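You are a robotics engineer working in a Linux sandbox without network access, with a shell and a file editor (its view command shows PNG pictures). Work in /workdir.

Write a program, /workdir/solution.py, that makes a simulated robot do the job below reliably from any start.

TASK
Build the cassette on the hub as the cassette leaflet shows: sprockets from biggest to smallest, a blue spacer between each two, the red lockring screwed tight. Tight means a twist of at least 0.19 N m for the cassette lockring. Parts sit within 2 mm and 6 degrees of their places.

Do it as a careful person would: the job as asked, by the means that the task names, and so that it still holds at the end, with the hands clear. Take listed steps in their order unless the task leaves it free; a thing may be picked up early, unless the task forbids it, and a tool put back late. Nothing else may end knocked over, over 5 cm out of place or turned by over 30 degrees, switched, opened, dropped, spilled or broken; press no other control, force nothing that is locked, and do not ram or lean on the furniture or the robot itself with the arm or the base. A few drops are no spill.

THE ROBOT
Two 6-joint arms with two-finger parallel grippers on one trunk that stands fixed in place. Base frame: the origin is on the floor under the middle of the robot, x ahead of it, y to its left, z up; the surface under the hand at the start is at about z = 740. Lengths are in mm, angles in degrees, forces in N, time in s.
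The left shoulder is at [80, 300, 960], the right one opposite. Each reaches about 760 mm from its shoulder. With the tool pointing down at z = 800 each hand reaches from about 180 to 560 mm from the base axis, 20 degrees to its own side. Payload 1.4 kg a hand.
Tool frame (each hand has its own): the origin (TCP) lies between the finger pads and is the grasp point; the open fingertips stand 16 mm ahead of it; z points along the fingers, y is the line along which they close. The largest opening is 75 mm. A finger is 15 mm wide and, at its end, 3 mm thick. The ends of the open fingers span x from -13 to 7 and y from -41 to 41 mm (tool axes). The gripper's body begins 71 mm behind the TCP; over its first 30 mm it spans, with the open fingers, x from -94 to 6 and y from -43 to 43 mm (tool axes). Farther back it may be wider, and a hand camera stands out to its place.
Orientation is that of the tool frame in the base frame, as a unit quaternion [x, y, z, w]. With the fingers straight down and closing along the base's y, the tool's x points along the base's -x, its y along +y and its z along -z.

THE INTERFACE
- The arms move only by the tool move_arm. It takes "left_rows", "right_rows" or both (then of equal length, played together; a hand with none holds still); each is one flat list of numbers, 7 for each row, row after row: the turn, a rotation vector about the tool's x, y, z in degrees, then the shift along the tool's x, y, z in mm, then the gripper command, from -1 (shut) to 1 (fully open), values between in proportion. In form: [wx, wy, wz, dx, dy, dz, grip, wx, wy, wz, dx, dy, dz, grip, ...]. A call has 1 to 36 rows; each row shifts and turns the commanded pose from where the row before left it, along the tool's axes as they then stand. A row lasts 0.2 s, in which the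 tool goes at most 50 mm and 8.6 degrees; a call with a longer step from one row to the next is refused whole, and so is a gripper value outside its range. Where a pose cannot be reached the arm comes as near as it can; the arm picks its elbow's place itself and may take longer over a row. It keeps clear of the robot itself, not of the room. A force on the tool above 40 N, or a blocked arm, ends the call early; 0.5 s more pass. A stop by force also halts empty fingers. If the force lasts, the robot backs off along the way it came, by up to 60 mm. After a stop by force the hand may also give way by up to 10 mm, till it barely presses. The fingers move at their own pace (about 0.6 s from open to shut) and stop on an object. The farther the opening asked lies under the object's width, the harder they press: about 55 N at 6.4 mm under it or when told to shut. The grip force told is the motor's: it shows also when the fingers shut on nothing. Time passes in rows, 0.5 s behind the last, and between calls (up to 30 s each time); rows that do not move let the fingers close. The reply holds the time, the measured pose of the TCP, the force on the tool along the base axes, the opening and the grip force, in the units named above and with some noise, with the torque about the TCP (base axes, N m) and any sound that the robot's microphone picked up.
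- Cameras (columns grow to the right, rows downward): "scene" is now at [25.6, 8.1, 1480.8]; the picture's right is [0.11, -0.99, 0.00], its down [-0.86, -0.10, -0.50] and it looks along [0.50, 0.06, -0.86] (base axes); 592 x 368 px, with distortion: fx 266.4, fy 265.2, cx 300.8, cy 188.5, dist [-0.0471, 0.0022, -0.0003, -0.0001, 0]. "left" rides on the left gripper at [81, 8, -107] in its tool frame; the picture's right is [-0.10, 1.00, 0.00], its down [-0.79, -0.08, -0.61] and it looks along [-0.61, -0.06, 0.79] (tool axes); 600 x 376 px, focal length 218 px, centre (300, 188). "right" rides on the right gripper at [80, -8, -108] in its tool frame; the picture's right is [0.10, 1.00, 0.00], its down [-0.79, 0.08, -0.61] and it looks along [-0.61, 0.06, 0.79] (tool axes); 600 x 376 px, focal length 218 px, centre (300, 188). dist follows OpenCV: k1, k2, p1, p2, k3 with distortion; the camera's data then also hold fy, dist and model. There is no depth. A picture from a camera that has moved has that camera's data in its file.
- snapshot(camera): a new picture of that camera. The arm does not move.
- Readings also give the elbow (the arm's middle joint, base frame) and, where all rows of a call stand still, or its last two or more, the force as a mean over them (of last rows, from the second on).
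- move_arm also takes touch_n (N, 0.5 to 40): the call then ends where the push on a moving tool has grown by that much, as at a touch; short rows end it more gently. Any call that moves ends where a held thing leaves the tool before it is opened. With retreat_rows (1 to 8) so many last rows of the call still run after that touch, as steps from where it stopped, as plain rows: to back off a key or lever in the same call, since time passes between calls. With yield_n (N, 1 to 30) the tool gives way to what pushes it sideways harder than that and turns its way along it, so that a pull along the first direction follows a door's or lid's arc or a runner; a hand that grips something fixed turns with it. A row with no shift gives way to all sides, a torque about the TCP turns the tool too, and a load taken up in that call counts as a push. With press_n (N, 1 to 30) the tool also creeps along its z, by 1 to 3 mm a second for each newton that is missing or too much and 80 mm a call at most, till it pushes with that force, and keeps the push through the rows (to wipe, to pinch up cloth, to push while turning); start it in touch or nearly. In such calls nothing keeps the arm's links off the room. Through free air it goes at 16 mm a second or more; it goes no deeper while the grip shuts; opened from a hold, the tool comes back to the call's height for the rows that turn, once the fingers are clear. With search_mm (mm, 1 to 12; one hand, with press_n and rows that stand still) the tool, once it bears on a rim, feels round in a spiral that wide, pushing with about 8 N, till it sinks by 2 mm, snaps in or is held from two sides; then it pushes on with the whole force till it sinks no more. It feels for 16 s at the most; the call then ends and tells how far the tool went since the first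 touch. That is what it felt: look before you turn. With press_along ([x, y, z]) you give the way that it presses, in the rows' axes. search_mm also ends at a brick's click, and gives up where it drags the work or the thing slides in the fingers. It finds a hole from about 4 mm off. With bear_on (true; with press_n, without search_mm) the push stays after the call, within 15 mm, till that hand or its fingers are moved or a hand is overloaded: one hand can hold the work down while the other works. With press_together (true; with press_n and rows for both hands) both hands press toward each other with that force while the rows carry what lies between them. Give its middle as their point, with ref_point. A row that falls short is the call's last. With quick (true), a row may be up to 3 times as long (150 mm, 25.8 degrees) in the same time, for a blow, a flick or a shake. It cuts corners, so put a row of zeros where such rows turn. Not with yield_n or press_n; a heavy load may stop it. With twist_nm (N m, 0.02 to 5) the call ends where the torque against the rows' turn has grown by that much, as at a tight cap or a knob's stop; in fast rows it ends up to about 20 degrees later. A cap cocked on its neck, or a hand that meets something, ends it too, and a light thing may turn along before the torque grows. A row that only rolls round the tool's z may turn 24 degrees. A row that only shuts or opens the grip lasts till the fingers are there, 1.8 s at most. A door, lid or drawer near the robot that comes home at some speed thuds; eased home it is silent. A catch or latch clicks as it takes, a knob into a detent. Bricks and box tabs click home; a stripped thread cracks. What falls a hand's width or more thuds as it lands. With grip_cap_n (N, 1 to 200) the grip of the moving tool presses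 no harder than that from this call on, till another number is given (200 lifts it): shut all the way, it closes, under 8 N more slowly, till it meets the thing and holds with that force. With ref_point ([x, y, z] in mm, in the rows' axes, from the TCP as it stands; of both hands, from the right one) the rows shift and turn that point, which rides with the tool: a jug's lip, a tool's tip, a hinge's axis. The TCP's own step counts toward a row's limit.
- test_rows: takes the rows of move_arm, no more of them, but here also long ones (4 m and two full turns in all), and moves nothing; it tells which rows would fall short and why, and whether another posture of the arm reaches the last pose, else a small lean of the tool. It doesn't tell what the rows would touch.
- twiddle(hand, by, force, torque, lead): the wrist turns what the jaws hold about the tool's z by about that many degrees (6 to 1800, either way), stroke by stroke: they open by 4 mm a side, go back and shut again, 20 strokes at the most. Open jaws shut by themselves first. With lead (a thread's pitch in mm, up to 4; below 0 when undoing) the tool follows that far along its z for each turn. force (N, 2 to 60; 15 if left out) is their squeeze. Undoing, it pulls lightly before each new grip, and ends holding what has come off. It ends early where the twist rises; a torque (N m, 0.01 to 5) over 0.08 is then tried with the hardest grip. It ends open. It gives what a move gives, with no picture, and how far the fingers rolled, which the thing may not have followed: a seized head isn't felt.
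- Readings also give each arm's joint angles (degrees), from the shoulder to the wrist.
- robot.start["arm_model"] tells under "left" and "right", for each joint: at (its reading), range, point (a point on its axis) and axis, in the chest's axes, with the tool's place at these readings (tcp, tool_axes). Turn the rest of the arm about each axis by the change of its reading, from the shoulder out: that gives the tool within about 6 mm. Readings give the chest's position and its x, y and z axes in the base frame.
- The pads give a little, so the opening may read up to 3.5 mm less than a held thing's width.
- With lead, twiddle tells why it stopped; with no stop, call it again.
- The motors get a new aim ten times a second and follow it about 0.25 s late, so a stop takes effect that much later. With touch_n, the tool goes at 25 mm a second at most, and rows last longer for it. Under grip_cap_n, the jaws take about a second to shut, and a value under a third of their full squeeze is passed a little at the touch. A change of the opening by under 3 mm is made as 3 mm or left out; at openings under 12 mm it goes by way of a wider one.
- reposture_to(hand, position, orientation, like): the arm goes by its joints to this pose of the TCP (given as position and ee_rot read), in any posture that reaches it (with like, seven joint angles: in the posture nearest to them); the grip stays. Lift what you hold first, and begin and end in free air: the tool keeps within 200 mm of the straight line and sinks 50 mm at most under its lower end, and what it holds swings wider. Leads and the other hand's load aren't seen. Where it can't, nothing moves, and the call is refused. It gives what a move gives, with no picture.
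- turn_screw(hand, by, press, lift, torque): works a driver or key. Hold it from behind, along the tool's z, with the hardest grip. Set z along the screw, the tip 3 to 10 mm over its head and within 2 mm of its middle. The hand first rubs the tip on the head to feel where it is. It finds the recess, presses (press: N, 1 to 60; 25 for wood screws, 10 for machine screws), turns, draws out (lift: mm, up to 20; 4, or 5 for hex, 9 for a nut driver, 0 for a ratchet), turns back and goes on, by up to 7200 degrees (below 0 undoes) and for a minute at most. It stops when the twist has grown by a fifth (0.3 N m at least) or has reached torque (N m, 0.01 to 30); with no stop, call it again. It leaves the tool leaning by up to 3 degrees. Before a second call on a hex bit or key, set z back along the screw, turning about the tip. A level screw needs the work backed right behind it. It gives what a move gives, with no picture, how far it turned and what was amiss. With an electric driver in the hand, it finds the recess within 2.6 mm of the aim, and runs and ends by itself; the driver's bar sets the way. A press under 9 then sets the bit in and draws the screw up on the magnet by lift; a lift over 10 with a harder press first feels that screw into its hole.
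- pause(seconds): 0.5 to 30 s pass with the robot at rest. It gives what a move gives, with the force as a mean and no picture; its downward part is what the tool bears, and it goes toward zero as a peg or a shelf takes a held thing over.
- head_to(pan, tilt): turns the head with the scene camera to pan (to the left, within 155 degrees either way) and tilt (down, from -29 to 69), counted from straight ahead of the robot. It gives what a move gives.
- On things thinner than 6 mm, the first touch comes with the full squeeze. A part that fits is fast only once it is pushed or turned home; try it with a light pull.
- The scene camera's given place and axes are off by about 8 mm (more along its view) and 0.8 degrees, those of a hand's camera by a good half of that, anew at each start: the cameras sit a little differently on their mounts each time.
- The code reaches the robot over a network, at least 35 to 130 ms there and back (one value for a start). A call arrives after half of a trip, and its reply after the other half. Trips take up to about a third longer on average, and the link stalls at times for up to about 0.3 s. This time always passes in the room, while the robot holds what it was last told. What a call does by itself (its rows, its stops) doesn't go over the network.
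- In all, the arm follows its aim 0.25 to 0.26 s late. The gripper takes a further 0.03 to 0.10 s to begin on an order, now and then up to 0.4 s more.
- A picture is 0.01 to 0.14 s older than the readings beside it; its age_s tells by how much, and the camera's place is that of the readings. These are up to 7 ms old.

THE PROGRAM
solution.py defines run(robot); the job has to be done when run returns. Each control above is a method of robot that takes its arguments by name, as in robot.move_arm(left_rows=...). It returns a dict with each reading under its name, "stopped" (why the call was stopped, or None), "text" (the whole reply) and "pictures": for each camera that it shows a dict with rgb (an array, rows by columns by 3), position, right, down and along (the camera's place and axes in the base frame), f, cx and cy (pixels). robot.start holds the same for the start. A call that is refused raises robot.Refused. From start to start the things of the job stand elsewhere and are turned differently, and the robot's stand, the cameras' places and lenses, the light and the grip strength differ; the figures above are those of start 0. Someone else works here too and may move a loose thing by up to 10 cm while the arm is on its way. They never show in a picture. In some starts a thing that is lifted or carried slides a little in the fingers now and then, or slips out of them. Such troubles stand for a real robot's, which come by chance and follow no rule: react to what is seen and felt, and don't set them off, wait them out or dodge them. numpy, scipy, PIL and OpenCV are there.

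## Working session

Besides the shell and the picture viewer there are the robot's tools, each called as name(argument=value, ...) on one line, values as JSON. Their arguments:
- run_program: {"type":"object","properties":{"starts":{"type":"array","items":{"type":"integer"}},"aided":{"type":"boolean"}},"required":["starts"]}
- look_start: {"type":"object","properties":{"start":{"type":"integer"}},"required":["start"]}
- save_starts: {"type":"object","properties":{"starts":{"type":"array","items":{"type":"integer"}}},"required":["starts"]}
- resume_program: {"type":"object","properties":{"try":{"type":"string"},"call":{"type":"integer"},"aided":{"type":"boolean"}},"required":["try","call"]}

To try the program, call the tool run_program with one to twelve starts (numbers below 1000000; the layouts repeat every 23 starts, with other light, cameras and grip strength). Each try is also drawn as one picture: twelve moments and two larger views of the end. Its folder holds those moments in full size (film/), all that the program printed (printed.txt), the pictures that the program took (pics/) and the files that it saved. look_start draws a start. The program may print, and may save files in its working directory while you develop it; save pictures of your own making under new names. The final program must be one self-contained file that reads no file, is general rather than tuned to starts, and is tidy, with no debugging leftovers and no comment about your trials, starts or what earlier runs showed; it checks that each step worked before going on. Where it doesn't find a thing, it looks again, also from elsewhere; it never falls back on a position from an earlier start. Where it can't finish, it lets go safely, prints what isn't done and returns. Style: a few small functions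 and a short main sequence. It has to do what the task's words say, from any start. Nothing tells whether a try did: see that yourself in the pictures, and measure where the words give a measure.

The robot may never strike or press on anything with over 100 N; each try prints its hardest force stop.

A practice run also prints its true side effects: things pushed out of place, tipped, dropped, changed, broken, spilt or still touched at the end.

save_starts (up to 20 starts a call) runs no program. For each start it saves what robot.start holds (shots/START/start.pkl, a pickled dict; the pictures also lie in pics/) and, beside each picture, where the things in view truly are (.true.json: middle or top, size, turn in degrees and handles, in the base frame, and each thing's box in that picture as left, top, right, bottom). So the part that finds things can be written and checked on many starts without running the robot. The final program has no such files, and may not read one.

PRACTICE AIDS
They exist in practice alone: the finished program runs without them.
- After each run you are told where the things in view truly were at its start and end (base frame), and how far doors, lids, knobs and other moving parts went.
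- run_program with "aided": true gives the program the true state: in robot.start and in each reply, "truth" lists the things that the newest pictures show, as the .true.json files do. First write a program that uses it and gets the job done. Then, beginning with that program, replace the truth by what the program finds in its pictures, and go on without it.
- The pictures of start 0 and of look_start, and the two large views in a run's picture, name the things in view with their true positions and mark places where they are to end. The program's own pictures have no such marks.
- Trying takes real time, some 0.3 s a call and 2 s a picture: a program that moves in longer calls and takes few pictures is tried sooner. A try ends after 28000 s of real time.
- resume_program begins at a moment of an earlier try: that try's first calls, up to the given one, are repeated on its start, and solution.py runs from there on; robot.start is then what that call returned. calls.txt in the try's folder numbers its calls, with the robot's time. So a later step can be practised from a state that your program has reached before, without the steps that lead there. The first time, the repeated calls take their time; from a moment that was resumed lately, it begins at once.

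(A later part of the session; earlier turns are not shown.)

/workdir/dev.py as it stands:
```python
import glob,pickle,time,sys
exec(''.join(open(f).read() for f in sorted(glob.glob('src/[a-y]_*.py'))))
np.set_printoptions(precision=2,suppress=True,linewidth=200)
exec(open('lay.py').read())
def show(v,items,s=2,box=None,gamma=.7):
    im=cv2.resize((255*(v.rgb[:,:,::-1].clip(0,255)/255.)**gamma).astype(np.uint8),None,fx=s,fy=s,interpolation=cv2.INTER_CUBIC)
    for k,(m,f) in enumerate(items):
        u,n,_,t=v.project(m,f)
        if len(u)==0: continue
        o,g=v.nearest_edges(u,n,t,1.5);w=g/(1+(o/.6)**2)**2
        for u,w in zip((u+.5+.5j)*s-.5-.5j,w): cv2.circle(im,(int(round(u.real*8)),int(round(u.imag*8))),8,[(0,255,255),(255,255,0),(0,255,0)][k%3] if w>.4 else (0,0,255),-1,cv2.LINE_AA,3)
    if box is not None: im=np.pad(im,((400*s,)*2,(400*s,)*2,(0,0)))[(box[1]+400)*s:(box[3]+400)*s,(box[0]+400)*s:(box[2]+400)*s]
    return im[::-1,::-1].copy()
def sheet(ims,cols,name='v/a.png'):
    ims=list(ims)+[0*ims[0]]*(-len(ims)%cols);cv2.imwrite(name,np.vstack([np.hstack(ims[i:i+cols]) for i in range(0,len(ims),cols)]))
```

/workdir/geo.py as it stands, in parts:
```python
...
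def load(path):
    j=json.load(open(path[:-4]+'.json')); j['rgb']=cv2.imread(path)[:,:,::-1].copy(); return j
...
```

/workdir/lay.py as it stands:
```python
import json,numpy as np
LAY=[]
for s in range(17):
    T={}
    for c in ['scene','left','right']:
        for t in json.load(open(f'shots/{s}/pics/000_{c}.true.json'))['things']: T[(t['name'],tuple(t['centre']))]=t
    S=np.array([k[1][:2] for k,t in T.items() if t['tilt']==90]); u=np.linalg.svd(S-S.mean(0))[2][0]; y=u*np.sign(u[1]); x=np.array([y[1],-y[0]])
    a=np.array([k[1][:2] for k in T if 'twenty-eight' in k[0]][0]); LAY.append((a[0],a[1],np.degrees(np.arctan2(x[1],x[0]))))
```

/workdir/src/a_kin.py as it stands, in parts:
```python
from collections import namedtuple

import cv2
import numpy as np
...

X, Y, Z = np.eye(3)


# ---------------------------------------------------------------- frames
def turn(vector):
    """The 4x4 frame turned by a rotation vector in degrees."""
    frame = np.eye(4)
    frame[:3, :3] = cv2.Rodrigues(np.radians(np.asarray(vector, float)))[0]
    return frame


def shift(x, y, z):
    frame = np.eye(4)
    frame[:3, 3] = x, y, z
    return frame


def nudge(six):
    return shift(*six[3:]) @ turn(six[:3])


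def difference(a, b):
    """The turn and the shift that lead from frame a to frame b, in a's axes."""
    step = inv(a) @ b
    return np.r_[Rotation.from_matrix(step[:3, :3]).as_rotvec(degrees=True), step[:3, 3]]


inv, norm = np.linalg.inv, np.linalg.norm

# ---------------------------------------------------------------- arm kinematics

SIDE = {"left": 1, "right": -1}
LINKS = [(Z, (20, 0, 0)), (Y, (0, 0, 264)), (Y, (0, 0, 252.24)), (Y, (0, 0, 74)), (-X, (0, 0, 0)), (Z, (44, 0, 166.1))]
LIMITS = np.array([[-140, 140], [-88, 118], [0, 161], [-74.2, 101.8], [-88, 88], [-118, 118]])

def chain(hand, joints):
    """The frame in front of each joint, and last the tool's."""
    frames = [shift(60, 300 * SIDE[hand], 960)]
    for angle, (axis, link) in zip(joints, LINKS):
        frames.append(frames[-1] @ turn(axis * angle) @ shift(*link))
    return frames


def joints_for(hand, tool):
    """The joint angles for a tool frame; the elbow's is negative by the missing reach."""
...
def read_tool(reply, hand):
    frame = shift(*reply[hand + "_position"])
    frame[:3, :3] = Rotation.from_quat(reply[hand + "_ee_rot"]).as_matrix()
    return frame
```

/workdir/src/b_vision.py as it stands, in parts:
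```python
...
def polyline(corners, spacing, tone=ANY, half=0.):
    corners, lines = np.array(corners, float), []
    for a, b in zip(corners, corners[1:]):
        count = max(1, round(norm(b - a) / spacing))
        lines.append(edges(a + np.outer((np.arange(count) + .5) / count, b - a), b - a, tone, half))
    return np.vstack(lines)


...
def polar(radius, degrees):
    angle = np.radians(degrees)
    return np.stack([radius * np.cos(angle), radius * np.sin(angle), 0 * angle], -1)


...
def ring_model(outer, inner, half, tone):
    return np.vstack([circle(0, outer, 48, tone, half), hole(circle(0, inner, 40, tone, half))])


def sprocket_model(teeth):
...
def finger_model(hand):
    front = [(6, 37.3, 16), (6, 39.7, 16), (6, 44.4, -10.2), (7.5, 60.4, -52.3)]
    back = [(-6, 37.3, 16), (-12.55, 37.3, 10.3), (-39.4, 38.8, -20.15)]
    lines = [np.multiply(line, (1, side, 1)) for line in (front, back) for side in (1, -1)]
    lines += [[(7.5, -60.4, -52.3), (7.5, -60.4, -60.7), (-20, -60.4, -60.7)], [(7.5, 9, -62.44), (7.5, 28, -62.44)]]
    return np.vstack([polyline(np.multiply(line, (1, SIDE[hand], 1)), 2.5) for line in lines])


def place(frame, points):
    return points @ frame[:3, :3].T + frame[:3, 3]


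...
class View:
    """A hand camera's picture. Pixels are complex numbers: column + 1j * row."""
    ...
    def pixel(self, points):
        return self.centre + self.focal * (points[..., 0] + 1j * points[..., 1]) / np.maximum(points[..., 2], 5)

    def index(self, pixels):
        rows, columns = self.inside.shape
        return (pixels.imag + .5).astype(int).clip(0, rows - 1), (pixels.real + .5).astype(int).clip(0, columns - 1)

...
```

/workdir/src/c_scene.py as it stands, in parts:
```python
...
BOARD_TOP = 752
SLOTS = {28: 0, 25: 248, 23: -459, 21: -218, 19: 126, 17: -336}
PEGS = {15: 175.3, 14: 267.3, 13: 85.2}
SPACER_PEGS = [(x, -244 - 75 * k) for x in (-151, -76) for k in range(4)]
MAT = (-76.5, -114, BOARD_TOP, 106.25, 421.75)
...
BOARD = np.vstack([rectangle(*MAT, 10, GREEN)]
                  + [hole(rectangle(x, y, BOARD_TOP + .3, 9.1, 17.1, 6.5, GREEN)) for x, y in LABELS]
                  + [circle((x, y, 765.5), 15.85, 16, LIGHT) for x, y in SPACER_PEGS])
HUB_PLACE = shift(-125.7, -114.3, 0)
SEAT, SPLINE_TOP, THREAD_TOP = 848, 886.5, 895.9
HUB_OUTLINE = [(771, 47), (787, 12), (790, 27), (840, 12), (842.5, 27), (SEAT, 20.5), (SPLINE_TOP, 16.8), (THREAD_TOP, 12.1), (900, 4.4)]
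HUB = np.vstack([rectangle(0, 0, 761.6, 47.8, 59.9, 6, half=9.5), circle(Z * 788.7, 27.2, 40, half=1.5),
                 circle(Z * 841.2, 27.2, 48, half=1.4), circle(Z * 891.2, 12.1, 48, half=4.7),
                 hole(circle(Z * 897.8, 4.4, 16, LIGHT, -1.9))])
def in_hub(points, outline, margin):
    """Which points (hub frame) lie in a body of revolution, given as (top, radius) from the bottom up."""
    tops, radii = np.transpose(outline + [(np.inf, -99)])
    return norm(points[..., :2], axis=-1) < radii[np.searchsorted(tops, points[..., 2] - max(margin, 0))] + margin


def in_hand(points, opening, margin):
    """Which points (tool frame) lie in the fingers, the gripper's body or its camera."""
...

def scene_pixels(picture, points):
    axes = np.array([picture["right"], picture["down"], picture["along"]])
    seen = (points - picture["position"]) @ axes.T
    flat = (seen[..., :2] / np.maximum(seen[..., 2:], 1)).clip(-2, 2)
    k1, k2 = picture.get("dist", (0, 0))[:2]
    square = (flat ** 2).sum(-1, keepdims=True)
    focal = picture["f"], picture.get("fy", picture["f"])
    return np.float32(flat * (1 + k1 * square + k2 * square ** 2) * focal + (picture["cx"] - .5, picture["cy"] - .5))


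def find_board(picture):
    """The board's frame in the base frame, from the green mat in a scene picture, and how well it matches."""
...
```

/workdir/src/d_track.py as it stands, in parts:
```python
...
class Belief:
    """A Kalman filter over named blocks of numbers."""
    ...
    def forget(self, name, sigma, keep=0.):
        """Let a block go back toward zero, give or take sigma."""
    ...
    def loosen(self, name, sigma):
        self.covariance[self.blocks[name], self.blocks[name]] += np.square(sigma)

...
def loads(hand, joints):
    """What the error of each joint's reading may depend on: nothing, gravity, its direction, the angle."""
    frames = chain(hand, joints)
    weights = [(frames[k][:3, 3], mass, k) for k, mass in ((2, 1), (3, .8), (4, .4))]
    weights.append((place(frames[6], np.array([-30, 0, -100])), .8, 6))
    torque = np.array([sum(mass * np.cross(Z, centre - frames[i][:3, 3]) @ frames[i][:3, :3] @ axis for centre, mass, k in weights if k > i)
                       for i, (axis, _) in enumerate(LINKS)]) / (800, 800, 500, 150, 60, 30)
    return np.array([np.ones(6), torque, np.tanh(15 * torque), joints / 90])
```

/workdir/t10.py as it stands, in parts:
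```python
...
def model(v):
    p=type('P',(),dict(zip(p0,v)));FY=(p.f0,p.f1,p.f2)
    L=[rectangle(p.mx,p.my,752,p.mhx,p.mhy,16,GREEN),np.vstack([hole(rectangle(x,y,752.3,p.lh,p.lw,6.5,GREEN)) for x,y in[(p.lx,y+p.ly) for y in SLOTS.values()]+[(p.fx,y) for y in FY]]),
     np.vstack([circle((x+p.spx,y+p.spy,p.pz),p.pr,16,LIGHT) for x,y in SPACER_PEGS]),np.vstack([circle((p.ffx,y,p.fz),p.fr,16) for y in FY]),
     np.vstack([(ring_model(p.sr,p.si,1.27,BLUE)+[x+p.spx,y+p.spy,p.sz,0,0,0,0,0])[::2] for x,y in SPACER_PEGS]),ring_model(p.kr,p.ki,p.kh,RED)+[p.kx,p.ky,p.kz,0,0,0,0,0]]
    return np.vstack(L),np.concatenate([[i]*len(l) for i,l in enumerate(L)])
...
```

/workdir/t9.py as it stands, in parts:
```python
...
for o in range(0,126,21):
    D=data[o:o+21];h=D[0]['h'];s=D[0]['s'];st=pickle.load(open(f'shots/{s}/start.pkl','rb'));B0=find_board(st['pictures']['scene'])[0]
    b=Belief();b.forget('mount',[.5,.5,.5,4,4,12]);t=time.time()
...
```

```bash
cd /workdir && python3 - <<'E'
s=open('src/d_track.py').read()
s=s[:s.index("PLAY =")].rstrip()+"\n"
open('src/d_track.py','w').write(s)
s=open('src/c_scene.py').read()
s=s.replace('''def scene_pixels(''','''def hand_points(opening):
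    """Points spread over the hand, in the tool's frame."""
    grid = np.stack(np.meshgrid(np.arange(-93, 111, 12.6), np.arange(-49, 50, 16.3), np.arange(-63, -200, -14.)), -1).reshape(-1, 3)
    outline = [(6, 23, -62), (6, 7, -10), (6, 1, 16), (-6, 1, 16), (-39, 1, -20), (-80, 10, -62)]
    finger = polyline(np.add(outline, (0, opening / 2, 0)), 4)[:, :3]
    return np.vstack([grid[in_hand(grid, opening, 0)], finger, finger * (1, -1, 1)])


def scene_pixels(''')
open('src/c_scene.py','w').write(s)
E
cat > src/e_arm.py <<'E'


# ---------------------------------------------------------------- one arm

class Trouble(Exception):
    """A step did not work."""


PLAY = np.array([.2, .08, .1, .15, .2, .2])
FRICTION = np.array([.25, .65, .35, .5, .35, .35])


def loads(hand, joints):
    """What the error of each joint's reading may depend on: nothing, gravity, its direction, the angle."""
    frames = chain(hand, joints)
    centres = np.array([frame[:3, 3] for frame in frames[1:6]] + [place(frames[6], np.array([-30, 0, -100]))])
    masses = np.array([0, 1, .8, .4, 0, .8])
    torque = [np.cross(Z, masses[i:] @ (centres[i:] - frames[i][:3, 3])) @ frames[i][:3, :3] @ axis for i, (axis, _) in enumerate(LINKS)]
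    torque = np.divide(torque, (800, 800, 500, 150, 60, 30))
    return np.array([np.ones(6), torque, np.tanh(15 * torque), joints / 90])


class Arm:
    """Moves a hand in the board's frame, allowing for joint friction and for the errors of its readings."""

    def __init__(self, robot, hand, belief, board):
        self.robot, self.hand, self.belief = robot, hand, belief
        self.shoulder = inv(board) @ chain(hand, [])[0]
        self.command = read_tool(robot.start, hand)
        self.mount = self.given_mount = inv(self.command) @ camera_frame(robot.start["pictures"][hand])
        self.joints = joints_for(hand, self.command)
        self.lead = np.array([FRICTION, -FRICTION])
        self.asked = self.opening = robot.start[hand + "_gripper_width"]
        belief.forget((hand, "base"), [.5, .5, 1, 15, 15, 3])
        belief.forget((hand, "joints"), np.repeat([1.5, .5, .15, .4], 6))
        belief.forget((hand, "tip"), [.4, .4, .4, 1.5, 1.5, 2])
        belief.forget((hand, "play"), PLAY)
        self.note(self.command)

    def note(self, reading):
        joints = joints_for(self.hand, reading)
        self.belief.forget((self.hand, "play"), PLAY, .97 * np.exp(-abs(joints - self.joints) / (.5, 8, 8, 8, 2, 2)))
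        self.joints, self.loads = joints, loads(self.hand, joints)

    def base(self):
        return self.shoulder @ nudge(self.belief[self.hand, "base"]) @ inv(chain(self.hand, [])[0])

    def errors(self, load):
        return (self.belief[self.hand, "joints"].reshape(4, 6) * load).sum(0) + self.belief[self.hand, "play"]

    def tool(self, joints=None):
        """Where the tool truly is, now or at these joint readings."""
        true = self.joints + self.errors(self.loads) if joints is None else joints + self.errors(loads(self.hand, joints))
        return self.base() @ chain(self.hand, true)[-1] @ nudge(self.belief[self.hand, "tip"])

    def camera(self):
        return self.tool() @ self.mount

    def solve(self, tool):
        """The joint readings at which the tool truly is there."""
        true = joints_for(self.hand, inv(self.base()) @ tool @ inv(nudge(self.belief[self.hand, "tip"])))
        return true - self.errors(loads(self.hand, true))

    def slack(self, *tools):
        """How many degrees these poses stay inside the joints' ranges."""
        joints = np.array([self.solve(tool) for tool in tools])
        return np.minimum(joints - LIMITS[:, 0], LIMITS[:, 1] - joints).min()

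    def send(self, aims, **options):
        rows = []
        for aim in aims:
            step = difference(self.command, aim)
            for frame in between(self.command, aim, int(max(norm(step[:3]) / 8.5, norm(step[3:]) / 49)) + 1):
                rows.append([*difference(self.command, frame), min(1, self.asked / 37.5 - 1)])
                self.command = frame
        for first in range(0, len(rows), 36):
            self.reply = self.robot.move_arm(**{self.hand + "_rows": np.ravel(rows[first:first + 36]).tolist()}, **options)
            self.opening = self.reply[self.hand + "_gripper_width"]
            self.note(read_tool(self.reply, self.hand))
            if self.reply["stopped"] or "out of reach" in self.reply["text"]:
                self.command = read_tool(self.reply, self.hand)
                raise Trouble(f"the {self.hand} arm stopped: {self.reply['stopped'] or 'out of reach'}")

    def follow(self, path, free=True, **options):
        """Go through these joint readings, each joint commanded ahead by what its friction takes."""
        aims, way = [], np.zeros(6)
        for last, joints in zip([self.joints, *path], path):
            way = (way + (joints - last) / .1).clip(-1, 1)
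            lead = self.lead.mean(0) + way * (self.lead[0] - self.lead[1]) / 2
            aims.append(chain(self.hand, (joints + lead).clip(*LIMITS.T))[-1])
        self.send(aims, **options)
        if free:
            self.lead += [way == 1, way == -1] * (path[-1] - self.joints).clip(-.4, .4) * .4

    def glide(self, tool, pace=8, **options):
        """Move the tool in a straight line, so many millimetres a row."""
        step = difference(self.tool(), tool)
        count = int(max(norm(step[3:]), 3 * norm(step[:3])) / pace) + 1
        self.follow([self.solve(frame) for frame in between(self.tool(), tool, count)], **options)

    def settle(self, tool, tolerance=1.):
        for _ in range(6):
            if norm(difference(self.tool(), tool)) < tolerance:
                break
            self.glide(tool)

    def grip(self, opening, force=200):
        self.asked = opening
        self.send([self.command] * 2, grip_cap_n=force)

    def snapshot(self):
        picture = self.robot.snapshot(camera=self.hand)["pictures"][self.hand]
        self.note(camera_frame(picture) @ inv(self.given_mount))
        return picture

    def find_mount(self, pictures):
        """Place the camera on the hand by the open fingers, which stand still in all its pictures."""
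        view = View(dict(pictures[0], rgb=np.mean([picture["rgb"] for picture in pictures], 0)))
        frames = [shift(0, 0, depth) @ inv(self.given_mount) for depth in range(-40, 41, 10)]
        fits = [view.fit(finger_model(self.hand), frame, np.diag([.3] * 3 + [25] * 3)) for frame in frames]
        fit, frame = max(zip(fits, frames), key=lambda pair: pair[0].share)
        self.mount = inv(frame @ nudge(fit.nudge))
        return fit.share > .45
E
cat >> src/a_kin.py <<'E'


def camera_frame(picture):
    frame = shift(*picture["position"])
    frame[:3, :3] = Rotation.from_matrix(np.transpose([picture["right"], picture["down"], picture["along"]])).as_matrix()
    return frame
E
python3 - <<'E'
s=open('/workdir/src/a_kin.py').read()
s=s.replace('''inv, norm = np.linalg.inv, np.linalg.norm

# ----''','''def between(a, b, count):
    """Evenly spaced frames from after a up to b."""
    return [a @ nudge(difference(a, b) * (k + 1) / count) for k in range(count)]


# ----''').replace("X, Y, Z = np.eye(3)\n","X, Y, Z = np.eye(3)\ninv, norm = np.linalg.inv, np.linalg.norm\n").replace("[0, 161]","[12, 161]").replace("from collections import namedtuple\n","from collections import namedtuple\nfrom itertools import product\n")
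open('/workdir/src/a_kin.py','w').write(s)
E
cat > src/f_bench.py <<'E'


# ---------------------------------------------------------------- the parts and the bench

class Part:
    """A sprocket, a spacer or the lockring. Its frame has z along its axis."""

    def __init__(self, name, model, radius, half, home, teeth=0):
        self.name, self.model, self.radius, self.half, self.teeth = name, model, radius, half, teeth
        self.frame, self.holder = home, None

    def contains(self, points, margin):
        distance = norm(points[..., :2], axis=-1)
        return (abs(points[..., 2]) < self.half + margin) & (distance < self.radius + margin) & (distance > 16 - margin)


def sprocket(teeth):
    radius = 6.35 / np.sin(np.pi / teeth) + 3.2
    if teeth in SLOTS:
        home = shift(0, SLOTS[teeth], 751.3 + radius) @ turn(Y * -90) @ turn(Z * 186.7)
    else:
        home = shift(-113.7, PEGS[teeth], 763) @ turn(Z * (7 * teeth - 90))
    return Part(f"{teeth}-tooth sprocket", sprocket_model(teeth), radius, .9, home, teeth)


def cassette():
    """The sprockets and spacers in the leaflet's order."""
    spacers = [Part(f"spacer {k + 1}", ring_model(21.6, 18.1, 1.27, BLUE), 21.5, 1.27, shift(x, y, 763.4)) for k, (x, y) in enumerate(SPACER_PEGS)]
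    sprockets = [sprocket(teeth) for teeth in sorted([*SLOTS, *PEGS], reverse=True)]
    return [part for pair in zip(sprockets, spacers) for part in pair] + sprockets[-1:]


def pointing(point, heading, tilt):
    """The tool at a point, its fingers tilted from straight down toward the heading."""
    return shift(*point) @ turn(Z * heading) @ turn(Y * (180 - tilt))


def heading_of(vector):
    return np.degrees(np.arctan2(vector[1], vector[0]))


class Bench:
    """What is known of the board, the hub, the parts and both arms."""

    def __init__(self, robot, board):
        self.belief = Belief()
        self.arms = {hand: Arm(robot, hand, self.belief, board) for hand in SIDE}
        self.waiting, self.stack, self.part = cassette(), [], None
        self.belief.forget("hub", [2, 4, 4])
        self.belief.forget("part", np.ones(6))

    def other(self, arm):
        return self.arms["left" if arm.hand == "right" else "right"]

    def hub(self):
        yaw, x, y = self.belief["hub"]
        return HUB_PLACE @ shift(x, y, 0) @ turn(Z * yaw)

    def stack_top(self):
        return SEAT + sum(2 * part.half for part in self.stack)

    def pose(self):
        """The frame of the part in work."""
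        part = self.part
        return (part.holder.tool() if part.holder else np.eye(4)) @ part.frame @ nudge(self.belief["part"])

    def expect(self, part, frame, sigma, holder=None):
        self.part, part.holder, part.frame = part, holder, inv(holder.tool()) @ frame if holder else frame
        self.belief.forget("part", sigma)

    def solid(self, points, margin, arms):
        """Which points lie in the hub, the slots, the waiting parts or these arms' hands."""
        tops = SEAT + np.cumsum([2 * part.half for part in self.stack])
        outline = sorted(HUB_OUTLINE + [(top, part.radius) for top, part in zip(tops, self.stack)])
        hit = in_hub(place(inv(self.hub()), points), outline, margin)
        for y in SLOTS.values():
            hit |= (abs(points - (0, y, 760)) < np.add((10.8, 38, 8), margin)).all(-1)
        for part in self.waiting:
            if part is not self.part and part.teeth in SLOTS:
                hit |= part.contains(place(inv(part.frame), points), max(margin, .5))
        for arm in arms:
            hit |= in_hand(place(inv(arm.tool()), points), arm.opening, max(margin, 1))
        return hit

    def match(self, arm, view, model, frame_of, enough):
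        """Fit those edges of a thing that nothing known hides from this hand's camera."""
        points = place(frame_of(), model[:, :3] + np.outer(abs(model[:, 6]), Z))
        sight = arm.camera()[:3, 3] - points
        rays = points[:, None] + sight[:, None] * np.linspace(.1, .85, 130)[:, None] ** 2
        hidden = self.solid(rays, -1, self.arms.values())
        if self.part and model is not self.part.model:
            hidden |= self.part.contains(place(inv(self.pose()), rays), .5)
        return self.belief.match(view, model[~hidden.any(1)], lambda: inv(arm.camera()) @ frame_of(), enough).share >= enough

    def look(self, arm, picture=None):
        """Take a picture, and place the hand by the board and the hub in it."""
        view = View(picture or arm.snapshot())
        self.match(arm, view, BOARD, lambda: np.eye(4), .3)
        self.belief.loosen("hub", [.2, .2, .2])
        self.match(arm, view, HUB, self.hub, .35)
        return view

    def see(self, arm):
        """Look for the part in work where it is expected."""
        return self.match(arm, self.look(arm), self.part.model, self.pose, .3)

    def clear(self, arm, tool, margin, opening=None):
        """Whether the hand, with what it holds, has this much room at a pose."""
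        points = hand_points(arm.opening if opening is None else opening)
        if self.part and self.part.holder is arm:
            points = np.vstack([points, place(self.part.frame, self.part.model[:, :3])])
        points = place(tool, points)
        return points[:, 2].min() > BOARD_TOP + margin and not self.solid(points, margin, [self.other(arm)]).any()

    def travel(self, arm, tool):
        """Go to a pose by the joints, the shoulder raised as much as the things in the way need."""
        start, goal = arm.joints, arm.solve(tool)
        for rise in range(0, 41, 5):
            time = np.linspace(0, 1, int(max(abs(goal - start) / (3, 3, 3, 5, 5, 6)) + rise / 2) + 4)[1:]
            arch = np.sin(np.pi * time)
            path = start + np.outer(time ** 2 * (3 - 2 * time), goal - start) - np.outer(arch * rise, np.eye(6)[1])
            if all(self.clear(arm, arm.tool(joints), 2 + min(20, abs(goal - start).max()) * height ** 2) for joints, height in zip(path, arch)):
                return arm.follow(path)
        raise Trouble(f"the {arm.hand} hand has no free way")

    def facing(self, arm, point, tilt, swing=0):
        """The tool at a point, tilted away from its shoulder."""
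        return pointing(point, heading_of(point - arm.shoulder[:3, 3]) + swing, tilt)

    def park(self, arm):
        self.travel(arm, self.facing(arm, place(arm.shoulder, np.array([290, -20 * SIDE[arm.hand], -20])), 15))
E
cat > src/g_task.py <<'E'


# ---------------------------------------------------------------- the steps

def survey(robot):
    """Find the board, and learn from a few views of it where the cameras and the hands truly are."""
    board, match = find_board(robot.start["pictures"]["scene"])
    bench = Bench(robot, board)
    for hand, arm in bench.arms.items():
        side, pictures, stations = SIDE[hand], [robot.start["pictures"][hand]], []
        for x, y, z, swing, tilt in (-200, 300, 950, 0, 15), (-170, 200, 900, -45, 15), (-160, 300, 850, 25, 25):
            bench.travel(arm, bench.facing(arm, np.array([x, MAT[1] + side * y, z]), tilt, side * swing))
            pictures.append(arm.snapshot())
        if not arm.find_mount(pictures):
            raise Trouble(f"the {hand} camera doesn't show its fingers")
        for picture in pictures[1:]:
            arm.note(camera_frame(picture) @ inv(arm.given_mount))
            bench.look(arm, picture)
    return bench


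def best(options):
    """The cheapest of (cost, choice) pairs."""
    options = list(options)
    if not options:
        raise Trouble("no hand reaches there")
    return min(options, key=lambda option: option[0])


def placements(bench, arm, grasp, pinched):
    """Ways to hold the part over the hub, its notches over the ribs, as (cost, frame on the hub's axis)."""
    pitch = inv(grasp)[:3, 2] if pinched else Z
    for angle, droop in product(range(30, 390, 40 if bench.part.teeth else 10), (0, 2, 4, 6) if pinched else (0,)):
        frame = turn(Z * angle) @ turn(np.cross(Z, grasp[:3, 2]) * droop)
        tools = [bench.hub() @ shift(0, 0, z) @ frame @ grasp for z in (THREAD_TOP + 22, SPLINE_TOP - 8)]
        slack = arm.slack(*tools)
        if slack > 2 and (not pinched or bench.clear(arm, shift(0, 0, -12) @ tools[0], 3)):
            joints = arm.solve(tools[0])
            yield droop - 1.5 * min(slack, 12) + (abs(joints[0]) / 20 if pinched else abs(joints[5]) / 10), frame


def pinches(bench):
    """Ways to take a standing sprocket by its faces, as (cost, (arm, tool))."""
    part, centre = bench.part, bench.pose()[:3, 3]
    for arm, slant, offset, roll in product(bench.arms.values(), range(-70, 71, 7), (0, -20, 20, -40, 40), (90, -90)):
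        if abs(slant + offset) > 50 or (centre[1] - MAT[1]) * SIDE[arm.hand] < -150:
            continue
        rim = shift(*centre) @ turn(X * (slant + offset)) @ shift(0, 0, part.radius - 10) @ turn(X * -offset)
        tools = {lean: rim @ turn(Y * (180 - lean)) @ turn(Z * roll) @ shift(0, 0, -8) for lean in range(0, 19, 3)}
        for lean, tool in tools.items():
            if arm.slack(tool, shift(0, 0, 24) @ tool) > 3:
                if bench.clear(arm, tool, 8, 30):
                    for cost, _ in placements(bench, arm, inv(bench.pose()) @ tools[0], True):
                        yield cost + lean + abs(offset) / 20 + abs(slant) / 30, (arm, tool)
                break


def backed_off(arm, tool, height):
    """A pose above this one, leaning back if the arm would not reach it otherwise."""
    for lean in range(0, 40, 2):
        raised = shift(*tool[:3, 3] + Z * height) @ turn(Y * -lean) @ shift(*-tool[:3, 3]) @ tool
        if arm.slack(raised) > 4:
            break
    return raised


def take_standing(bench, part):
    bench.expect(part, part.frame, [2, 2, 4, .5, 2, 1])
    centre = part.frame[:3, 3]
    arm = bench.arms["left" if centre[1] > MAT[1] else "right"]
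    bench.travel(arm, pointing(centre + (-75, 0, 60), 0, 35))
    if not bench.see(arm):
        raise Trouble("it is not in its slot")
    arm, tool = best(pinches(bench))[1]
    bench.park(bench.other(arm))
    arm.asked = 30
    bench.travel(arm, backed_off(arm, tool, 35))
    bench.look(arm)
    arm.settle(backed_off(arm, tool, 22), 3)
    arm.settle(tool, 1.5)
    bench.look(arm)
    arm.settle(tool, 1.5)
    arm.grip(0, 15)
    held = inv(arm.tool()) @ bench.pose()
    square = np.degrees(np.cross(held[:3, 2], Y * np.sign(held[1, 2])))
    held = shift(0, 0, 8) @ turn(square) @ shift(0, 0, -8) @ held
    held[1, 3] = 0
    bench.expect(part, arm.tool() @ held, [1.5, 1.5, 4, 3, 3, 1], arm)
    arm.glide(shift(0, 0, 24) @ tool, 4, free=False)
    arm.grip(0)
    arm.glide(backed_off(arm, tool, 50), free=False)


def take_flat(bench, part, depth):
    bench.expect(part, part.frame, [.5, .5, 3, 2, 2, .3])
    centre = part.frame[:3, 3]
    arm = bench.arms["left" if centre[1] > MAT[1] else "right"]
    bench.park(bench.other(arm))
    options = []
    angles = np.arange(2 * part.teeth) * 180 / part.teeth + 90 if part.teeth else np.arange(0, 360, 15)
    for angle, tilt in product(angles[::2 - part.teeth % 2], range(10, 46, 5)):
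        grasp = pointing((0, 0, 0), angle, tilt) @ shift(-2, 0, -12)
        grasp = shift(0, 0, -depth - place(grasp, np.array([6, 0, 16]))[2]) @ grasp
        tool = bench.pose() @ grasp
        if arm.slack(tool, shift(0, 0, 30) @ tool) > 5 and bench.clear(arm, shift(0, 0, 8) @ tool, 8):
            options += [(cost + tilt / 2 + abs(arm.solve(tool)[5]) / 10, grasp) for cost, _ in placements(bench, arm, grasp, False)]
    grasp = best(options)[1]
    arm.asked = min(75, 2 * part.radius + 20)
    bench.travel(arm, shift(0, 0, 25) @ bench.pose() @ grasp)
    if not bench.see(arm):
        raise Trouble("it is not on its peg")
    arm.settle(shift(0, 0, 10) @ bench.pose() @ grasp, 1.5)
    arm.settle(bench.pose() @ grasp)
    bench.see(arm)
    arm.settle(bench.pose() @ grasp)
    pose = bench.pose()
    arm.grip(0, 30)
    if abs(arm.opening - 2 * part.radius) > 7:
        raise Trouble("the fingers missed it")
    held = inv(arm.tool()) @ pose
    held[1, 3] = 0
    bench.expect(part, arm.tool() @ held, [4, 4, 4, 1.5, 1.5, 1.5], arm)
    arm.glide(shift(0, 0, 30) @ arm.tool(), 4)


def put_on(bench):
    part = bench.part
    arm, pinched = part.holder, part.teeth in SLOTS
    watcher = bench.other(arm) if pinched else arm
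    grasp = lambda: inv(bench.pose()) @ arm.tool()
    frame = best(placements(bench, arm, grasp(), pinched))[1]
    at = lambda z: bench.hub() @ shift(0, 0, z) @ frame @ grasp()
    bench.travel(arm, at(THREAD_TOP + 22))
    if pinched:
        poses = (bench.facing(watcher, place(bench.hub(), Z * 955), tilt, SIDE[watcher.hand] * -20) @ shift(40, 0, -15) for tilt in range(10, 50, 5))
        bench.travel(watcher, next(pose for pose in poses if watcher.slack(pose) > 4))
    for height in THREAD_TOP + 7, SPLINE_TOP + 5:
        if not bench.see(watcher):
            raise Trouble("it is not in the fingers")
        arm.settle(at(height))
    bench.see(watcher)
    arm.settle(at(height))
    goal = max(bench.stack_top() + 7, SPLINE_TOP - 12)
    path = [shift(*polar(2.5 * np.sin(np.pi * t), 900 * t)) @ at(height + (goal - 2 - height) * min(1, 1.5 * t)) for t in np.linspace(0, 1, 24)]
    arm.follow([arm.solve(tool) for tool in path], free=False)
    bench.belief.loosen("part", [2, 2, 1, .5, .5, .5])
    bench.see(watcher)
    arm.settle(at((inv(bench.hub()) @ bench.pose())[2, 3]), 2)
    pose = bench.pose()
    arm.grip(arm.opening + 12)
    seat = bench.stack_top() + part.half
    bench.expect(part, bench.hub() @ shift(0, 0, seat) @ turn(Z * heading_of(frame[:3, 0])), [3, 3, 3, .7, .7, 4])
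    arm.glide(arm.tool() @ shift(0, 0, -28) if pinched else shift(0, 0, 905 - goal) @ arm.tool(), free=False)
    bench.see(watcher)
    bench.waiting.remove(part)
    bench.stack.append(part)
    if pinched:
        bench.park(watcher)
    arm.glide(shift(0, 0, 20) @ arm.tool())


def run(robot):
    bench = survey(robot)
    for part in list(bench.waiting)[:COUNT]:
        if part.teeth in SLOTS:
            take_standing(bench, part)
        else:
            take_flat(bench, part, 6)
        put_on(bench)
E
cat > src/z_dev.py <<'E'


COUNT=4
import pickle,time as _time,traceback
np.set_printoptions(precision=1,suppress=True,linewidth=200)
_L=open('log.txt','w');_S=dict(n=0,t=0,calls=0,items=[],t0=_time.time())
def log(*a): print(f"[{_S['calls']}|{_S['t']:.0f}]",*[' '.join(str(x).split()) for x in a],file=_L,flush=True)
def _wrap(obj,name,fn):
    old=obj[name] if isinstance(obj,dict) else getattr(obj,name);new=lambda *a,**k:fn(old,*a,**k)
    obj.__setitem__(name,new) if isinstance(obj,dict) else setattr(obj,name,new)
def _bm(old,self,view,model,frame_of,enough):
    f0=frame_of();fit=old(self,view,model,frame_of,enough);_S['fit']=fit;_S['items'].append((view.n,np.float32(model),f0,f0@nudge(fit.nudge),fit.share,fit.share>=enough));return fit
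_wrap(Belief,'match',_bm)
def _vi(old,self,p): old(self,p);self.n=p.get('n',-1)
_wrap(View,'__init__',_vi)
def _m(old,self,arm,view,model,frame_of,enough):
    t0=arm.tool();ok=old(self,arm,view,model,frame_of,enough);f=_S['fit'];w='%.2f'%f.share+('' if ok else ' FAIL')
    if model is BOARD: _S['line']=[f'pic{view.n}',arm.hand[0],'board',w,(arm.tool()-t0)[:3,3]]
    elif model is HUB: log(*_S['line'],'hub',w,self.belief['hub'])
    else:
        p=inv(self.hub())@self.pose();near=norm(p[:2,3])<30;p=p if near else self.pose()
        log('   part',w,'nudge',f.nudge,'ONHUB' if near else 'at',p[:3,3],'tilt',np.degrees(p[:2,2]),'phase %.1f'%((heading_of(p[:3,0])-10)%40-20),*(['inhand',(inv(self.part.holder.tool())@self.pose())[:3,3]] if self.part.holder else []))
    return ok
_wrap(Bench,'match',_m)
def _st(old,self,tool,*a,**k):
    c=_S['calls'];r=old(self,tool,*a,**k)
    if _S['calls']>c: log('  settle',self.hand[0],_S['calls']-c,(self.tool()-tool)[:3,3])
    return r
_wrap(Arm,'settle',_st)
def _gr(old,self,*a,**k): r=old(self,*a,**k);log('  grip',a,'->',self.opening,self.reply[self.hand+'_gripper_force'],'q',self.joints.round());return r
_wrap(Arm,'grip',_gr)
class _Robot:
    def __init__(s,r): s.r=r;s.start=r.start;s.Refused=r.Refused
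    def __getattr__(s,name):
        def call(**k):
            r=getattr(s.r,name)(**k);_S['calls']+=1;_S['t']=r.get('time',_S['t'])
            if r.get('truth'): _S['truth']=r['truth']
            for p in r.get('pictures',{}).values(): p['n']=_S['calls'];cv2.imwrite(f"p{p['n']:04d}.png",p['rgb'][:,:,::-1])
            odd=[l for l in r['text'].split('\n') if not l.startswith(('time','left_','right_','chest','head pan','left joints allow','right joints allow'))]
            if name!='snapshot' and(odd or r['stopped']): log('  !!',name,r['stopped'],odd)
            return r
        return call
def _step(name):
    def f(old,bench,*a,**k): log('==',name,*[getattr(x,'name',x) for x in a if not isinstance(x,np.ndarray)]);return old(bench,*a,**k)
    if name in globals(): _wrap(globals(),name,f)
for _n in('take_standing','take_flat','put_on'): _step(_n)
_run=run
def run(robot):
    try: _run(_Robot(robot))
    except Exception: log(traceback.format_exc()[-900:]);print(traceback.format_exc()[-300:])
    finally: log('END real',round(_time.time()-_S['t0']),'cpu',round(_time.process_time()));pickle.dump(_S['items'],open('fits.pkl','wb'))
E
cat > mk.sh <<'E'
cat src/[a-z]_*.py > solution.py && python3 -c "import ast;ast.parse(open('solution.py').read())"
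E
cat > ov.py <<'E'
# ov.py RUNDIR SCALE HALF n n n ... : overlays; HALF=0 whole picture, else crop round the last fitted thing
from dev import *
d=sys.argv[1];s=int(sys.argv[2]);half=int(sys.argv[3]);I=pickle.load(open(d+'/fits.pkl','rb'));ims=[]
for a in sys.argv[4:]:
    n=int(a.rstrip('r'));v=View(dict(rgb=cv2.imread(f'{d}/p{n:04d}.png')[:,:,::-1],f=217.6,cx=300,cy=188));it=[(np.float64(i[1]),i[3]) for i in I if i[0]==n and len(i[1])];box=None
    if half: c=v.pixel(place(it[-1][1],it[-1][0][:,:3].mean(0)));x,y=int(np.clip(c.real,0,600)),int(np.clip(c.imag,0,376));box=(x-half,y-half*3//4,x+half,y+half*3//4)
    im=show(v,[] if a[-1]=='r' else it,s,box);cv2.putText(im,a,(4,16),0,.6,(255,255,255),2);ims.append(im)
sheet(ims,max(1,min(len(ims),1400//ims[0].shape[1])))
E
sh mk.sh
```

```text
(no output)
```

run_program(starts=[0])

```text
start 0: the program ran to its end; ended at 284 s after 188 calls; force stops 0; side effects: none; picture: runs/009_start0/film.png
truly, at the start (base frame, mm): twenty-eight tooth sprocket middle [548.0, 152.0, 811.0], turned -85.0 degrees; cassette spacer middle [494.0, -98.0, 763.0], turned -85.0 degrees; twenty-five tooth sprocket middle [527.0, 400.0, 805.0], turned -85.0 degrees; cassette spacer middle [500.0, -173.0, 763.0], turned -85.0 degrees; twenty-three tooth sprocket middle [588.0, -305.0, 801.0], turned -85.0 degrees; cassette spacer middle [506.0, -247.0, 763.0], turned -85.0 degrees; twenty-one tooth sprocket middle [567.0, -65.0, 797.0], turned -85.0 degrees; cassette spacer middle [513.0, -322.0, 763.0], turned -85.0 degrees; nineteen tooth sprocket middle [537.0, 278.0, 793.0], turned -85.0 degrees; cassette spacer middle [419.0, -104.0, 763.0], turned -85.0 degrees; seventeen tooth sprocket middle [577.0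, -182.0, 789.0], turned -85.0 degrees; cassette spacer middle [425.0, -179.0, 763.0], turned -85.0 degrees; fifteen tooth sprocket middle [420.0, 316.0, 763.0], turned 20.0 degrees; cassette spacer middle [432.0, -254.0, 763.0], turned -85.0 degrees; fourteen tooth sprocket middle [412.0, 408.0, 763.0], turned 13.0 degrees; cassette spacer middle [438.0, -328.0, 763.0], turned -85.0 degrees
truly, at the end (base frame, mm): twenty-eight tooth sprocket middle [433.0, 29.0, 850.0], turned -85.0 degrees; cassette spacer middle [494.0, -98.0, 763.0], turned -85.0 degrees; twenty-five tooth sprocket middle [433.0, 29.0, 855.0], turned -85.0 degrees; cassette spacer middle [500.0, -172.0, 763.0], turned -85.0 degrees; cassette spacer middle [507.0, -247.0, 763.0], turned -85.0 degrees; twenty-one tooth sprocket middle [567.0, -65.0, 797.0], turned -85.0 degrees; nineteen tooth sprocket middle [538.0, 278.0, 793.0], turned -85.0 degrees; seventeen tooth sprocket middle [577.0, -182.0, 789.0], turned -85.0 degrees; cassette spacer middle [433.0, 29.0, 857.0], turned -45.0 degrees; fifteen tooth sprocket middle [420.0, 316.0, 763.0], turned 20.0 degrees; cassette spacer middle [432.0, -254.0, 763.0], turned -85.0 degrees; fourteen tooth sprocket middle [412.0, 408.0, 763.0], turned 13.0 degrees; thirteen tooth sprocket middle [428.0, 227.0, 763.0], turned 6.0 degrees; cassette lockring middle [434.0, 147.0, 761.0], turned -85.0 degrees; hub in its jig middle [433.0, 29.0, 826.0], turned -85.0 degrees; cassette board middle [482.0, 33.0, 755.0], turned -85.0 degrees
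```

```bash
cd /workdir; ls runs/009_start0 | head -30; cat runs/009_start0/log.txt
```

```text
calls.txt
film
film.png
fits.pkl
log.txt
p0002.png
p0004.png
p0006.png
p0008.png
p0010.png
p0012.png
p0014.png
p0017.png
p0023.png
p0035.png
p0038.png
p0040.png
p0043.png
p0046.png
p0051.png
p0064.png
p0074.png
p0081.png
p0088.png
p0096.png
p0104.png
p0107.png
p0110.png
p0117.png
p0127.png
[6|11] pic2 l board 0.67 [ 10.6 -10.4 -2.3] hub 0.42 [-0.1 1.3 -2.4]
[6|11] pic4 l board 0.42 [-4.5 4.4 1. ] hub 0.44 [-0. 0.9 -1.5]
[6|11] pic6 l board 0.66 [ 1.8 -4. -0.6] hub 0.00 FAIL [-0. 0.9 -1.5]
[12|22] pic8 r board 0.73 [ 1.7 -9.7 3.5] hub 0.33 FAIL [-0. 0.9 -1.5]
[12|22] pic10 r board 0.47 [ 1.9 -2.6 0.3] hub 0.38 [-0.2 0. 0.3]
[12|22] pic12 r board 0.75 [-1.3 3.8 0.4] hub 0.00 FAIL [-0.2 0. 0.3]
[12|22] == take_standing 28-tooth sprocket
[14|27] pic14 l board 0.62 [-2.8 0.1 -0.5] hub 0.50 [ 0. -0. 0.3]
[14|27] part 0.65 nudge [-0. -0.2 -0.2 0.6 -0.2 0.2] at [ -0.3 0.1 810.7] tilt [-57.3 -0. ] phase -2.0
[17|38] pic17 l board 0.27 FAIL [0. 0. 0.] hub 0.40 [-0.2 0.3 -0.1]
[18|40] settle l 1 [ 1. -0.2 1.2]
[22|44] settle l 4 [ 0.2 -0.1 -1.2]
[23|44] pic23 l board 0.24 FAIL [0. 0. 0.] hub 0.43 [-0.4 0.3 -0.2]
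[27|47] settle l 4 [ 0.3 1.4 -0.1]
[28|50] grip (0, 15) -> 1.7 18.2 q [-18. 57. 30. 82. -13. 67.]
[30|53] grip (0,) -> 1.7 54.9 q [-18. 57. 24. 88. -13. 67.]
[31|54] == put_on
[35|68] pic35 r board 0.56 [ 2.5 -2.5 -1.2] hub 0.47 [ 0. -0. 0.6]
[35|68] part 0.54 nudge [-1.3 0.3 -0.4 4.8 -6.3 -1.7] ONHUB [ -4.1 -5.5 914.2] tilt [ 1.5 -4.6] phase -0.3 inhand [19.9 0.5 59.8]
[37|71] settle l 2 [-0.2 0.1 -0.6]
[38|71] pic38 r board 0.64 [ 0.2 -0. -0.1] hub 0.48 [-0. 0. 0.8]
[38|71] part 0.61 nudge [-0. 0. -0.1 0.7 -0.4 -0.3] ONHUB [ -0.7 -0.5 901.9] tilt [ 0.4 -4. ] phase 0.1 inhand [20.3 0.5 59.8]
[39|72] settle l 1 [ 0.1 -0.1 -0.6]
[40|72] pic40 r board 0.64 [ 0.2 -0.1 -0.1] hub 0.42 [-0. -0. 0.9]
[40|72] part 0.59 nudge [ 0. 0. -0.1 0.4 -0.4 -0.1] ONHUB [ -0.3 -0.5 890.5] tilt [-0.1 -4. ] phase -0.1 inhand [20.5 0.5 59.8]
[41|74] settle l 1 [-0.4 -0.4 -0.4]
[43|79] pic43 r board 0.66 [ 0.1 -0. -0.2] hub 0.43 [-0. -0.1 0.9]
[43|79] part 0.67 nudge [ 0.1 0. -0.2 0.2 -0.2 -0.2] ONHUB [ -0. -0.8 871.4] tilt [ 0.3 -3.8] phase 0.1 inhand [20.6 0.6 59.8]
[44|80] grip (13.7,) -> 13.6 1.1 q [ -6. 47. 112. -61. -73. -77.]
[46|82] pic46 r board 0.61 [ 0.1 -0.1 -0.1] hub 0.53 [-0.1 0. 0.9]
[46|82] part 0.71 nudge [ 1.3 7.7 0. 0.8 -0.2 13.3] ONHUB [ -0.2 -0.8 862.1] tilt [-1.3 -7.6] phase 0.2
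[48|89] == take_flat spacer 1 6
[51|99] pic51 r board 0.68 [ 0.6 -0.5 0.2] hub 0.29 FAIL [-0.1 -0. 0.9]
[51|99] part 0.54 nudge [ 0.1 -0. -0. -0.1 -0.1 0. ] at [-151.1 -244.1 763.4] tilt [-0. -0.1] phase 10.0
[57|105] settle r 6 [1.4 1.1 2.9]
[63|111] settle r 6 [2.5 2.4 9.7]
[64|111] pic64 r board 0.64 [0.6 0.3 0.8] hub 0.31 FAIL [-0.1 0. 0.9]
[64|111] part 0.55 nudge [-0. 0.1 0. -0.1 0.1 0. ] at [-151.1 -244.1 763.4] tilt [ 0. -0.1] phase 10.0
[70|117] settle r 6 [2.7 2.8 9.6]
[71|119] grip (0, 30) -> 42.3 26.9 q [28. 37. 92. 31. 2. -5.]
[72|122] == put_on
[74|127] pic74 r board 0.68 [ 0. -0.5 -0.2] hub 0.47 [0.4 0.4 0.5]
[74|127] part 0.69 nudge [ 0.6 -2. -0. -0.7 -0.4 -0.1] ONHUB [ -7.5 5. 897.5] tilt [-0.9 2. ] phase 19.3 inhand [7.8 0. 9.3]
[80|133] settle r 6 [-4.4 4.3 -9.7]
[81|133] pic81 r board 0.68 [ 1.2 -1.5 0. ] hub 0.42 [0.6 0.6 0.4]
[81|133] part 0.55 nudge [ 0.1 -0.3 0.3 0.1 -0. -0.1] ONHUB [ -3.2 3.4 893.4] tilt [0.2 1.2] phase -19.3 inhand [7.8 0. 9.3]
[87|139] settle r 6 [ 0.8 -1.8 -0.7]
[88|139] pic88 r board 0.67 [-1.3 1.3 -1.7] hub 0.48 [0.5 0.7 0.3]
[88|139] part 0.28 FAIL nudge [-0. -0. -0.2 0. -0. -0.2] ONHUB [ -0.2 0.2 893. ] tilt [0.2 0. ] phase -20.0 inhand [7.8 0. 9.3]
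[94|144] settle r 6 [1.6 3.2 0.3]
[96|150] pic96 r board 0.68 [ 0.4 -0.4 -0.3] hub 0.42 [0.5 0.5 0.3]
[96|150] part 0.44 nudge [-1. 2.7 -0. -0. -0. 0.6] ONHUB [ -0.4 -0.1 864.4] tilt [2.4 2.5] phase 19.9 inhand [ 7.6 -0. 8.8]
[101|154] settle r 5 [ 0.1 -0.9 -1.4]
[102|156] grip (54.3,) -> 54.2 0.1 q [41. 46. 51. 63. 1. -2.]
[104|158] pic104 r board 0.70 [ 0.1 -0.4 -0.2] hub 0.46 [0.5 0.6 0.4]
[104|158] part 0.48 nudge [-2.1 3. -0. -1.1 -0.2 2.3] ONHUB [ -1.1 -0.4 853.3] tilt [2.6 2.6] phase 19.9
[105|159] == take_standing 25-tooth sprocket
[107|162] pic107 l board 0.62 [ 0.4 -2.6 -0.3] hub 0.00 FAIL [0.5 0.6 0.4]
[107|162] part 0.57 nudge [-0.3 -0.7 -0. 0.3 -0.1 0.7] at [ -0.7 248.1 804.9] tilt [-57.3 -0.2] phase -5.7
[110|176] pic110 l board 0.32 [3.6 0.6 0.8] hub 0.01 FAIL [0.5 0.6 0.4]
[111|178] settle l 1 [1.9 0.7 0.5]
[116|182] settle l 5 [-1. 0.8 -0.3]
[117|182] pic117 l board 0.27 FAIL [0. 0. 0.] hub 0.00 FAIL [0.5 0.6 0.4]
[119|184] settle l 2 [ 0.3 -0.6 -0.6]
[120|187] grip (0, 15) -> 1.7 19.0 q [ 11. 47. 50. 80. -15. 98.]
[122|190] grip (0,) -> 1.7 18.4 q [ 12. 47. 47. 84. -15. 98.]
[123|191] == put_on
[127|205] pic127 r board 0.69 [ 0.8 -1. -0.2] hub 0.58 [0.4 0. 0.9]
[127|205] part 0.46 nudge [-0.7 -0.6 0.8 0.1 4. -0.7] ONHUB [ 2.7 0.2 915.5] tilt [ 1. -3.5] phase 0.8 inhand [12.9 0.3 49.2]
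[133|211] settle l 6 [-0.6 0.3 -1.7]
[134|211] pic134 r board 0.72 [ 0.1 0. -0.1] hub 0.55 [0.3 0.1 1. ]
[134|211] part 0.53 nudge [-0.1 0.2 0. 0. 0. -1.3] ONHUB [ -1. 0.6 899.9] tilt [ 1.4 -4.4] phase -0.1 inhand [13.2 0.5 49. ]
[135|212] settle l 1 [0.1 0.3 0.2]
[136|212] pic136 r board 0.69 [ 0.1 -0.1 -0.1] hub 0.55 [0.3 0. 1.1]
[136|212] part 0.52 nudge [ 0.1 0. -0. -0.1 0.3 0.7] ONHUB [ 0.5 0.5 892.2] tilt [ 0.7 -4.1] phase 0.1 inhand [13.1 0.4 48.9]
[137|213] settle l 1 [ 0.3 0.3 -0.1]
[139|218] pic139 r board 0.68 [ 0.1 -0.1 -0.1] hub 0.52 [0.2 0.1 1.1]
[139|218] part 0.58 nudge [ 0. 0.3 -0.3 0.7 -0.4 -0.1] ONHUB [ -0.1 -0.3 871.5] tilt [ 0.1 -4.3] phase 0.0 inhand [13.3 0.5 49.1]
[140|220] grip (13.7,) -> 13.9 0.0 q [ -8. 46. 113. -60. -71. -76.]
[142|221] pic142 r board 0.65 [ 0.1 -0. -0.1] hub 0.57 [0.2 0.1 1.1]
[142|221] part 0.63 nudge [ 0.8 7.5 -0.1 0.5 -0.1 9.2] ONHUB [ -0.1 -0.6 862.5] tilt [-0.8 -7.5] phase -0.0
[144|228] == take_flat spacer 2 6
[147|238] pic147 r board 0.68 [-0. 0.2 -0.3] hub 0.35 FAIL [0.2 0.1 1.2]
[147|238] part 0.51 nudge [-0.4 -0.2 -0. 0.2 0.1 -0.1] at [-150.8 -318.9 763.4] tilt [-0.2 0.4] phase 10.0
[153|244] settle r 6 [ 1. -1.6 0.5]
[159|249] settle r 6 [0.6 0.1 1.5]
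[160|249] pic160 r board 0.62 [-0.5 0.9 -0.6] hub 0.34 FAIL [0.2 0.1 1.1]
[160|249] part 0.55 nudge [ 0.1 -0. 0.1 -0.1 -0.2 0.1] at [-150.9 -319. 763.4] tilt [-0.2 0.3] phase 10.1
[161|250] settle r 1 [ 0.2 0.5 -0.3]
[162|252] grip (0, 30) -> 41.8 26.8 q [19. 33. 99. 30. -5. 13.]
[163|254] == put_on
[165|260] pic165 r board 0.64 [ 0.7 -0.9 0.1] hub 0.45 [0.3 0.6 0.8]
[165|260] part 0.69 nudge [ 0.1 0.3 -0. -0.5 0.6 -0.3] ONHUB [ -3.4 2.2 912.9] tilt [0.6 0.3] phase 9.9 inhand [ 2. 0.6 10.7]
[171|265] settle r 6 [ 0.1 -0.5 0. ]
[172|265] pic172 r board 0.64 [-0.8 1. -0.6] hub 0.54 [0.5 0.4 0.5]
[172|265] part 0.65 nudge [-0. -0.1 -0. -0. 0.1 0.1] ONHUB [ -0.7 1.4 903. ] tilt [-0.1 0.1] phase 10.0 inhand [ 2. 0.6 10.6]
[176|269] settle r 4 [-0.3 0.5 0.6]
[177|269] pic177 r board 0.66 [-0.2 0.4 -0.1] hub 0.44 [0.7 0.4 0.6]
[177|269] part 0.62 nudge [ 0.1 0. -0. 0. -0. -0. ] ONHUB [ -0.4 1.2 892.3] tilt [ 0.1 -0.2] phase 9.8 inhand [ 2. 0.6 10.6]
[182|274] settle r 5 [-0.5 0.7 0. ]
[184|279] pic184 r board 0.66 [-0. -0.2 -0.3] hub 0.34 FAIL [0.7 0.4 0.6]
[184|279] part 0.47 nudge [ 0. 0.5 0. -0.3 -0.1 0.1] ONHUB [ -0.6 -0.3 869.8] tilt [0.5 0.7] phase 9.8 inhand [ 2.3 0.6 10.5]
[185|281] grip (53.8,) -> 53.6 0.0 q [41. 46. 50. 66. 2. -4.]
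[187|282] pic187 r board 0.67 [-0.1 0.1 -0.2] hub 0.47 [0.8 0.5 0.5]
[187|282] part 0.44 nudge [-1.1 -0. -0. -0.5 0.5 1.9] ONHUB [ -0.8 0.1 857.3] tilt [-0.7 0.8] phase 9.8
[188|284] END real 475 cpu 24
```

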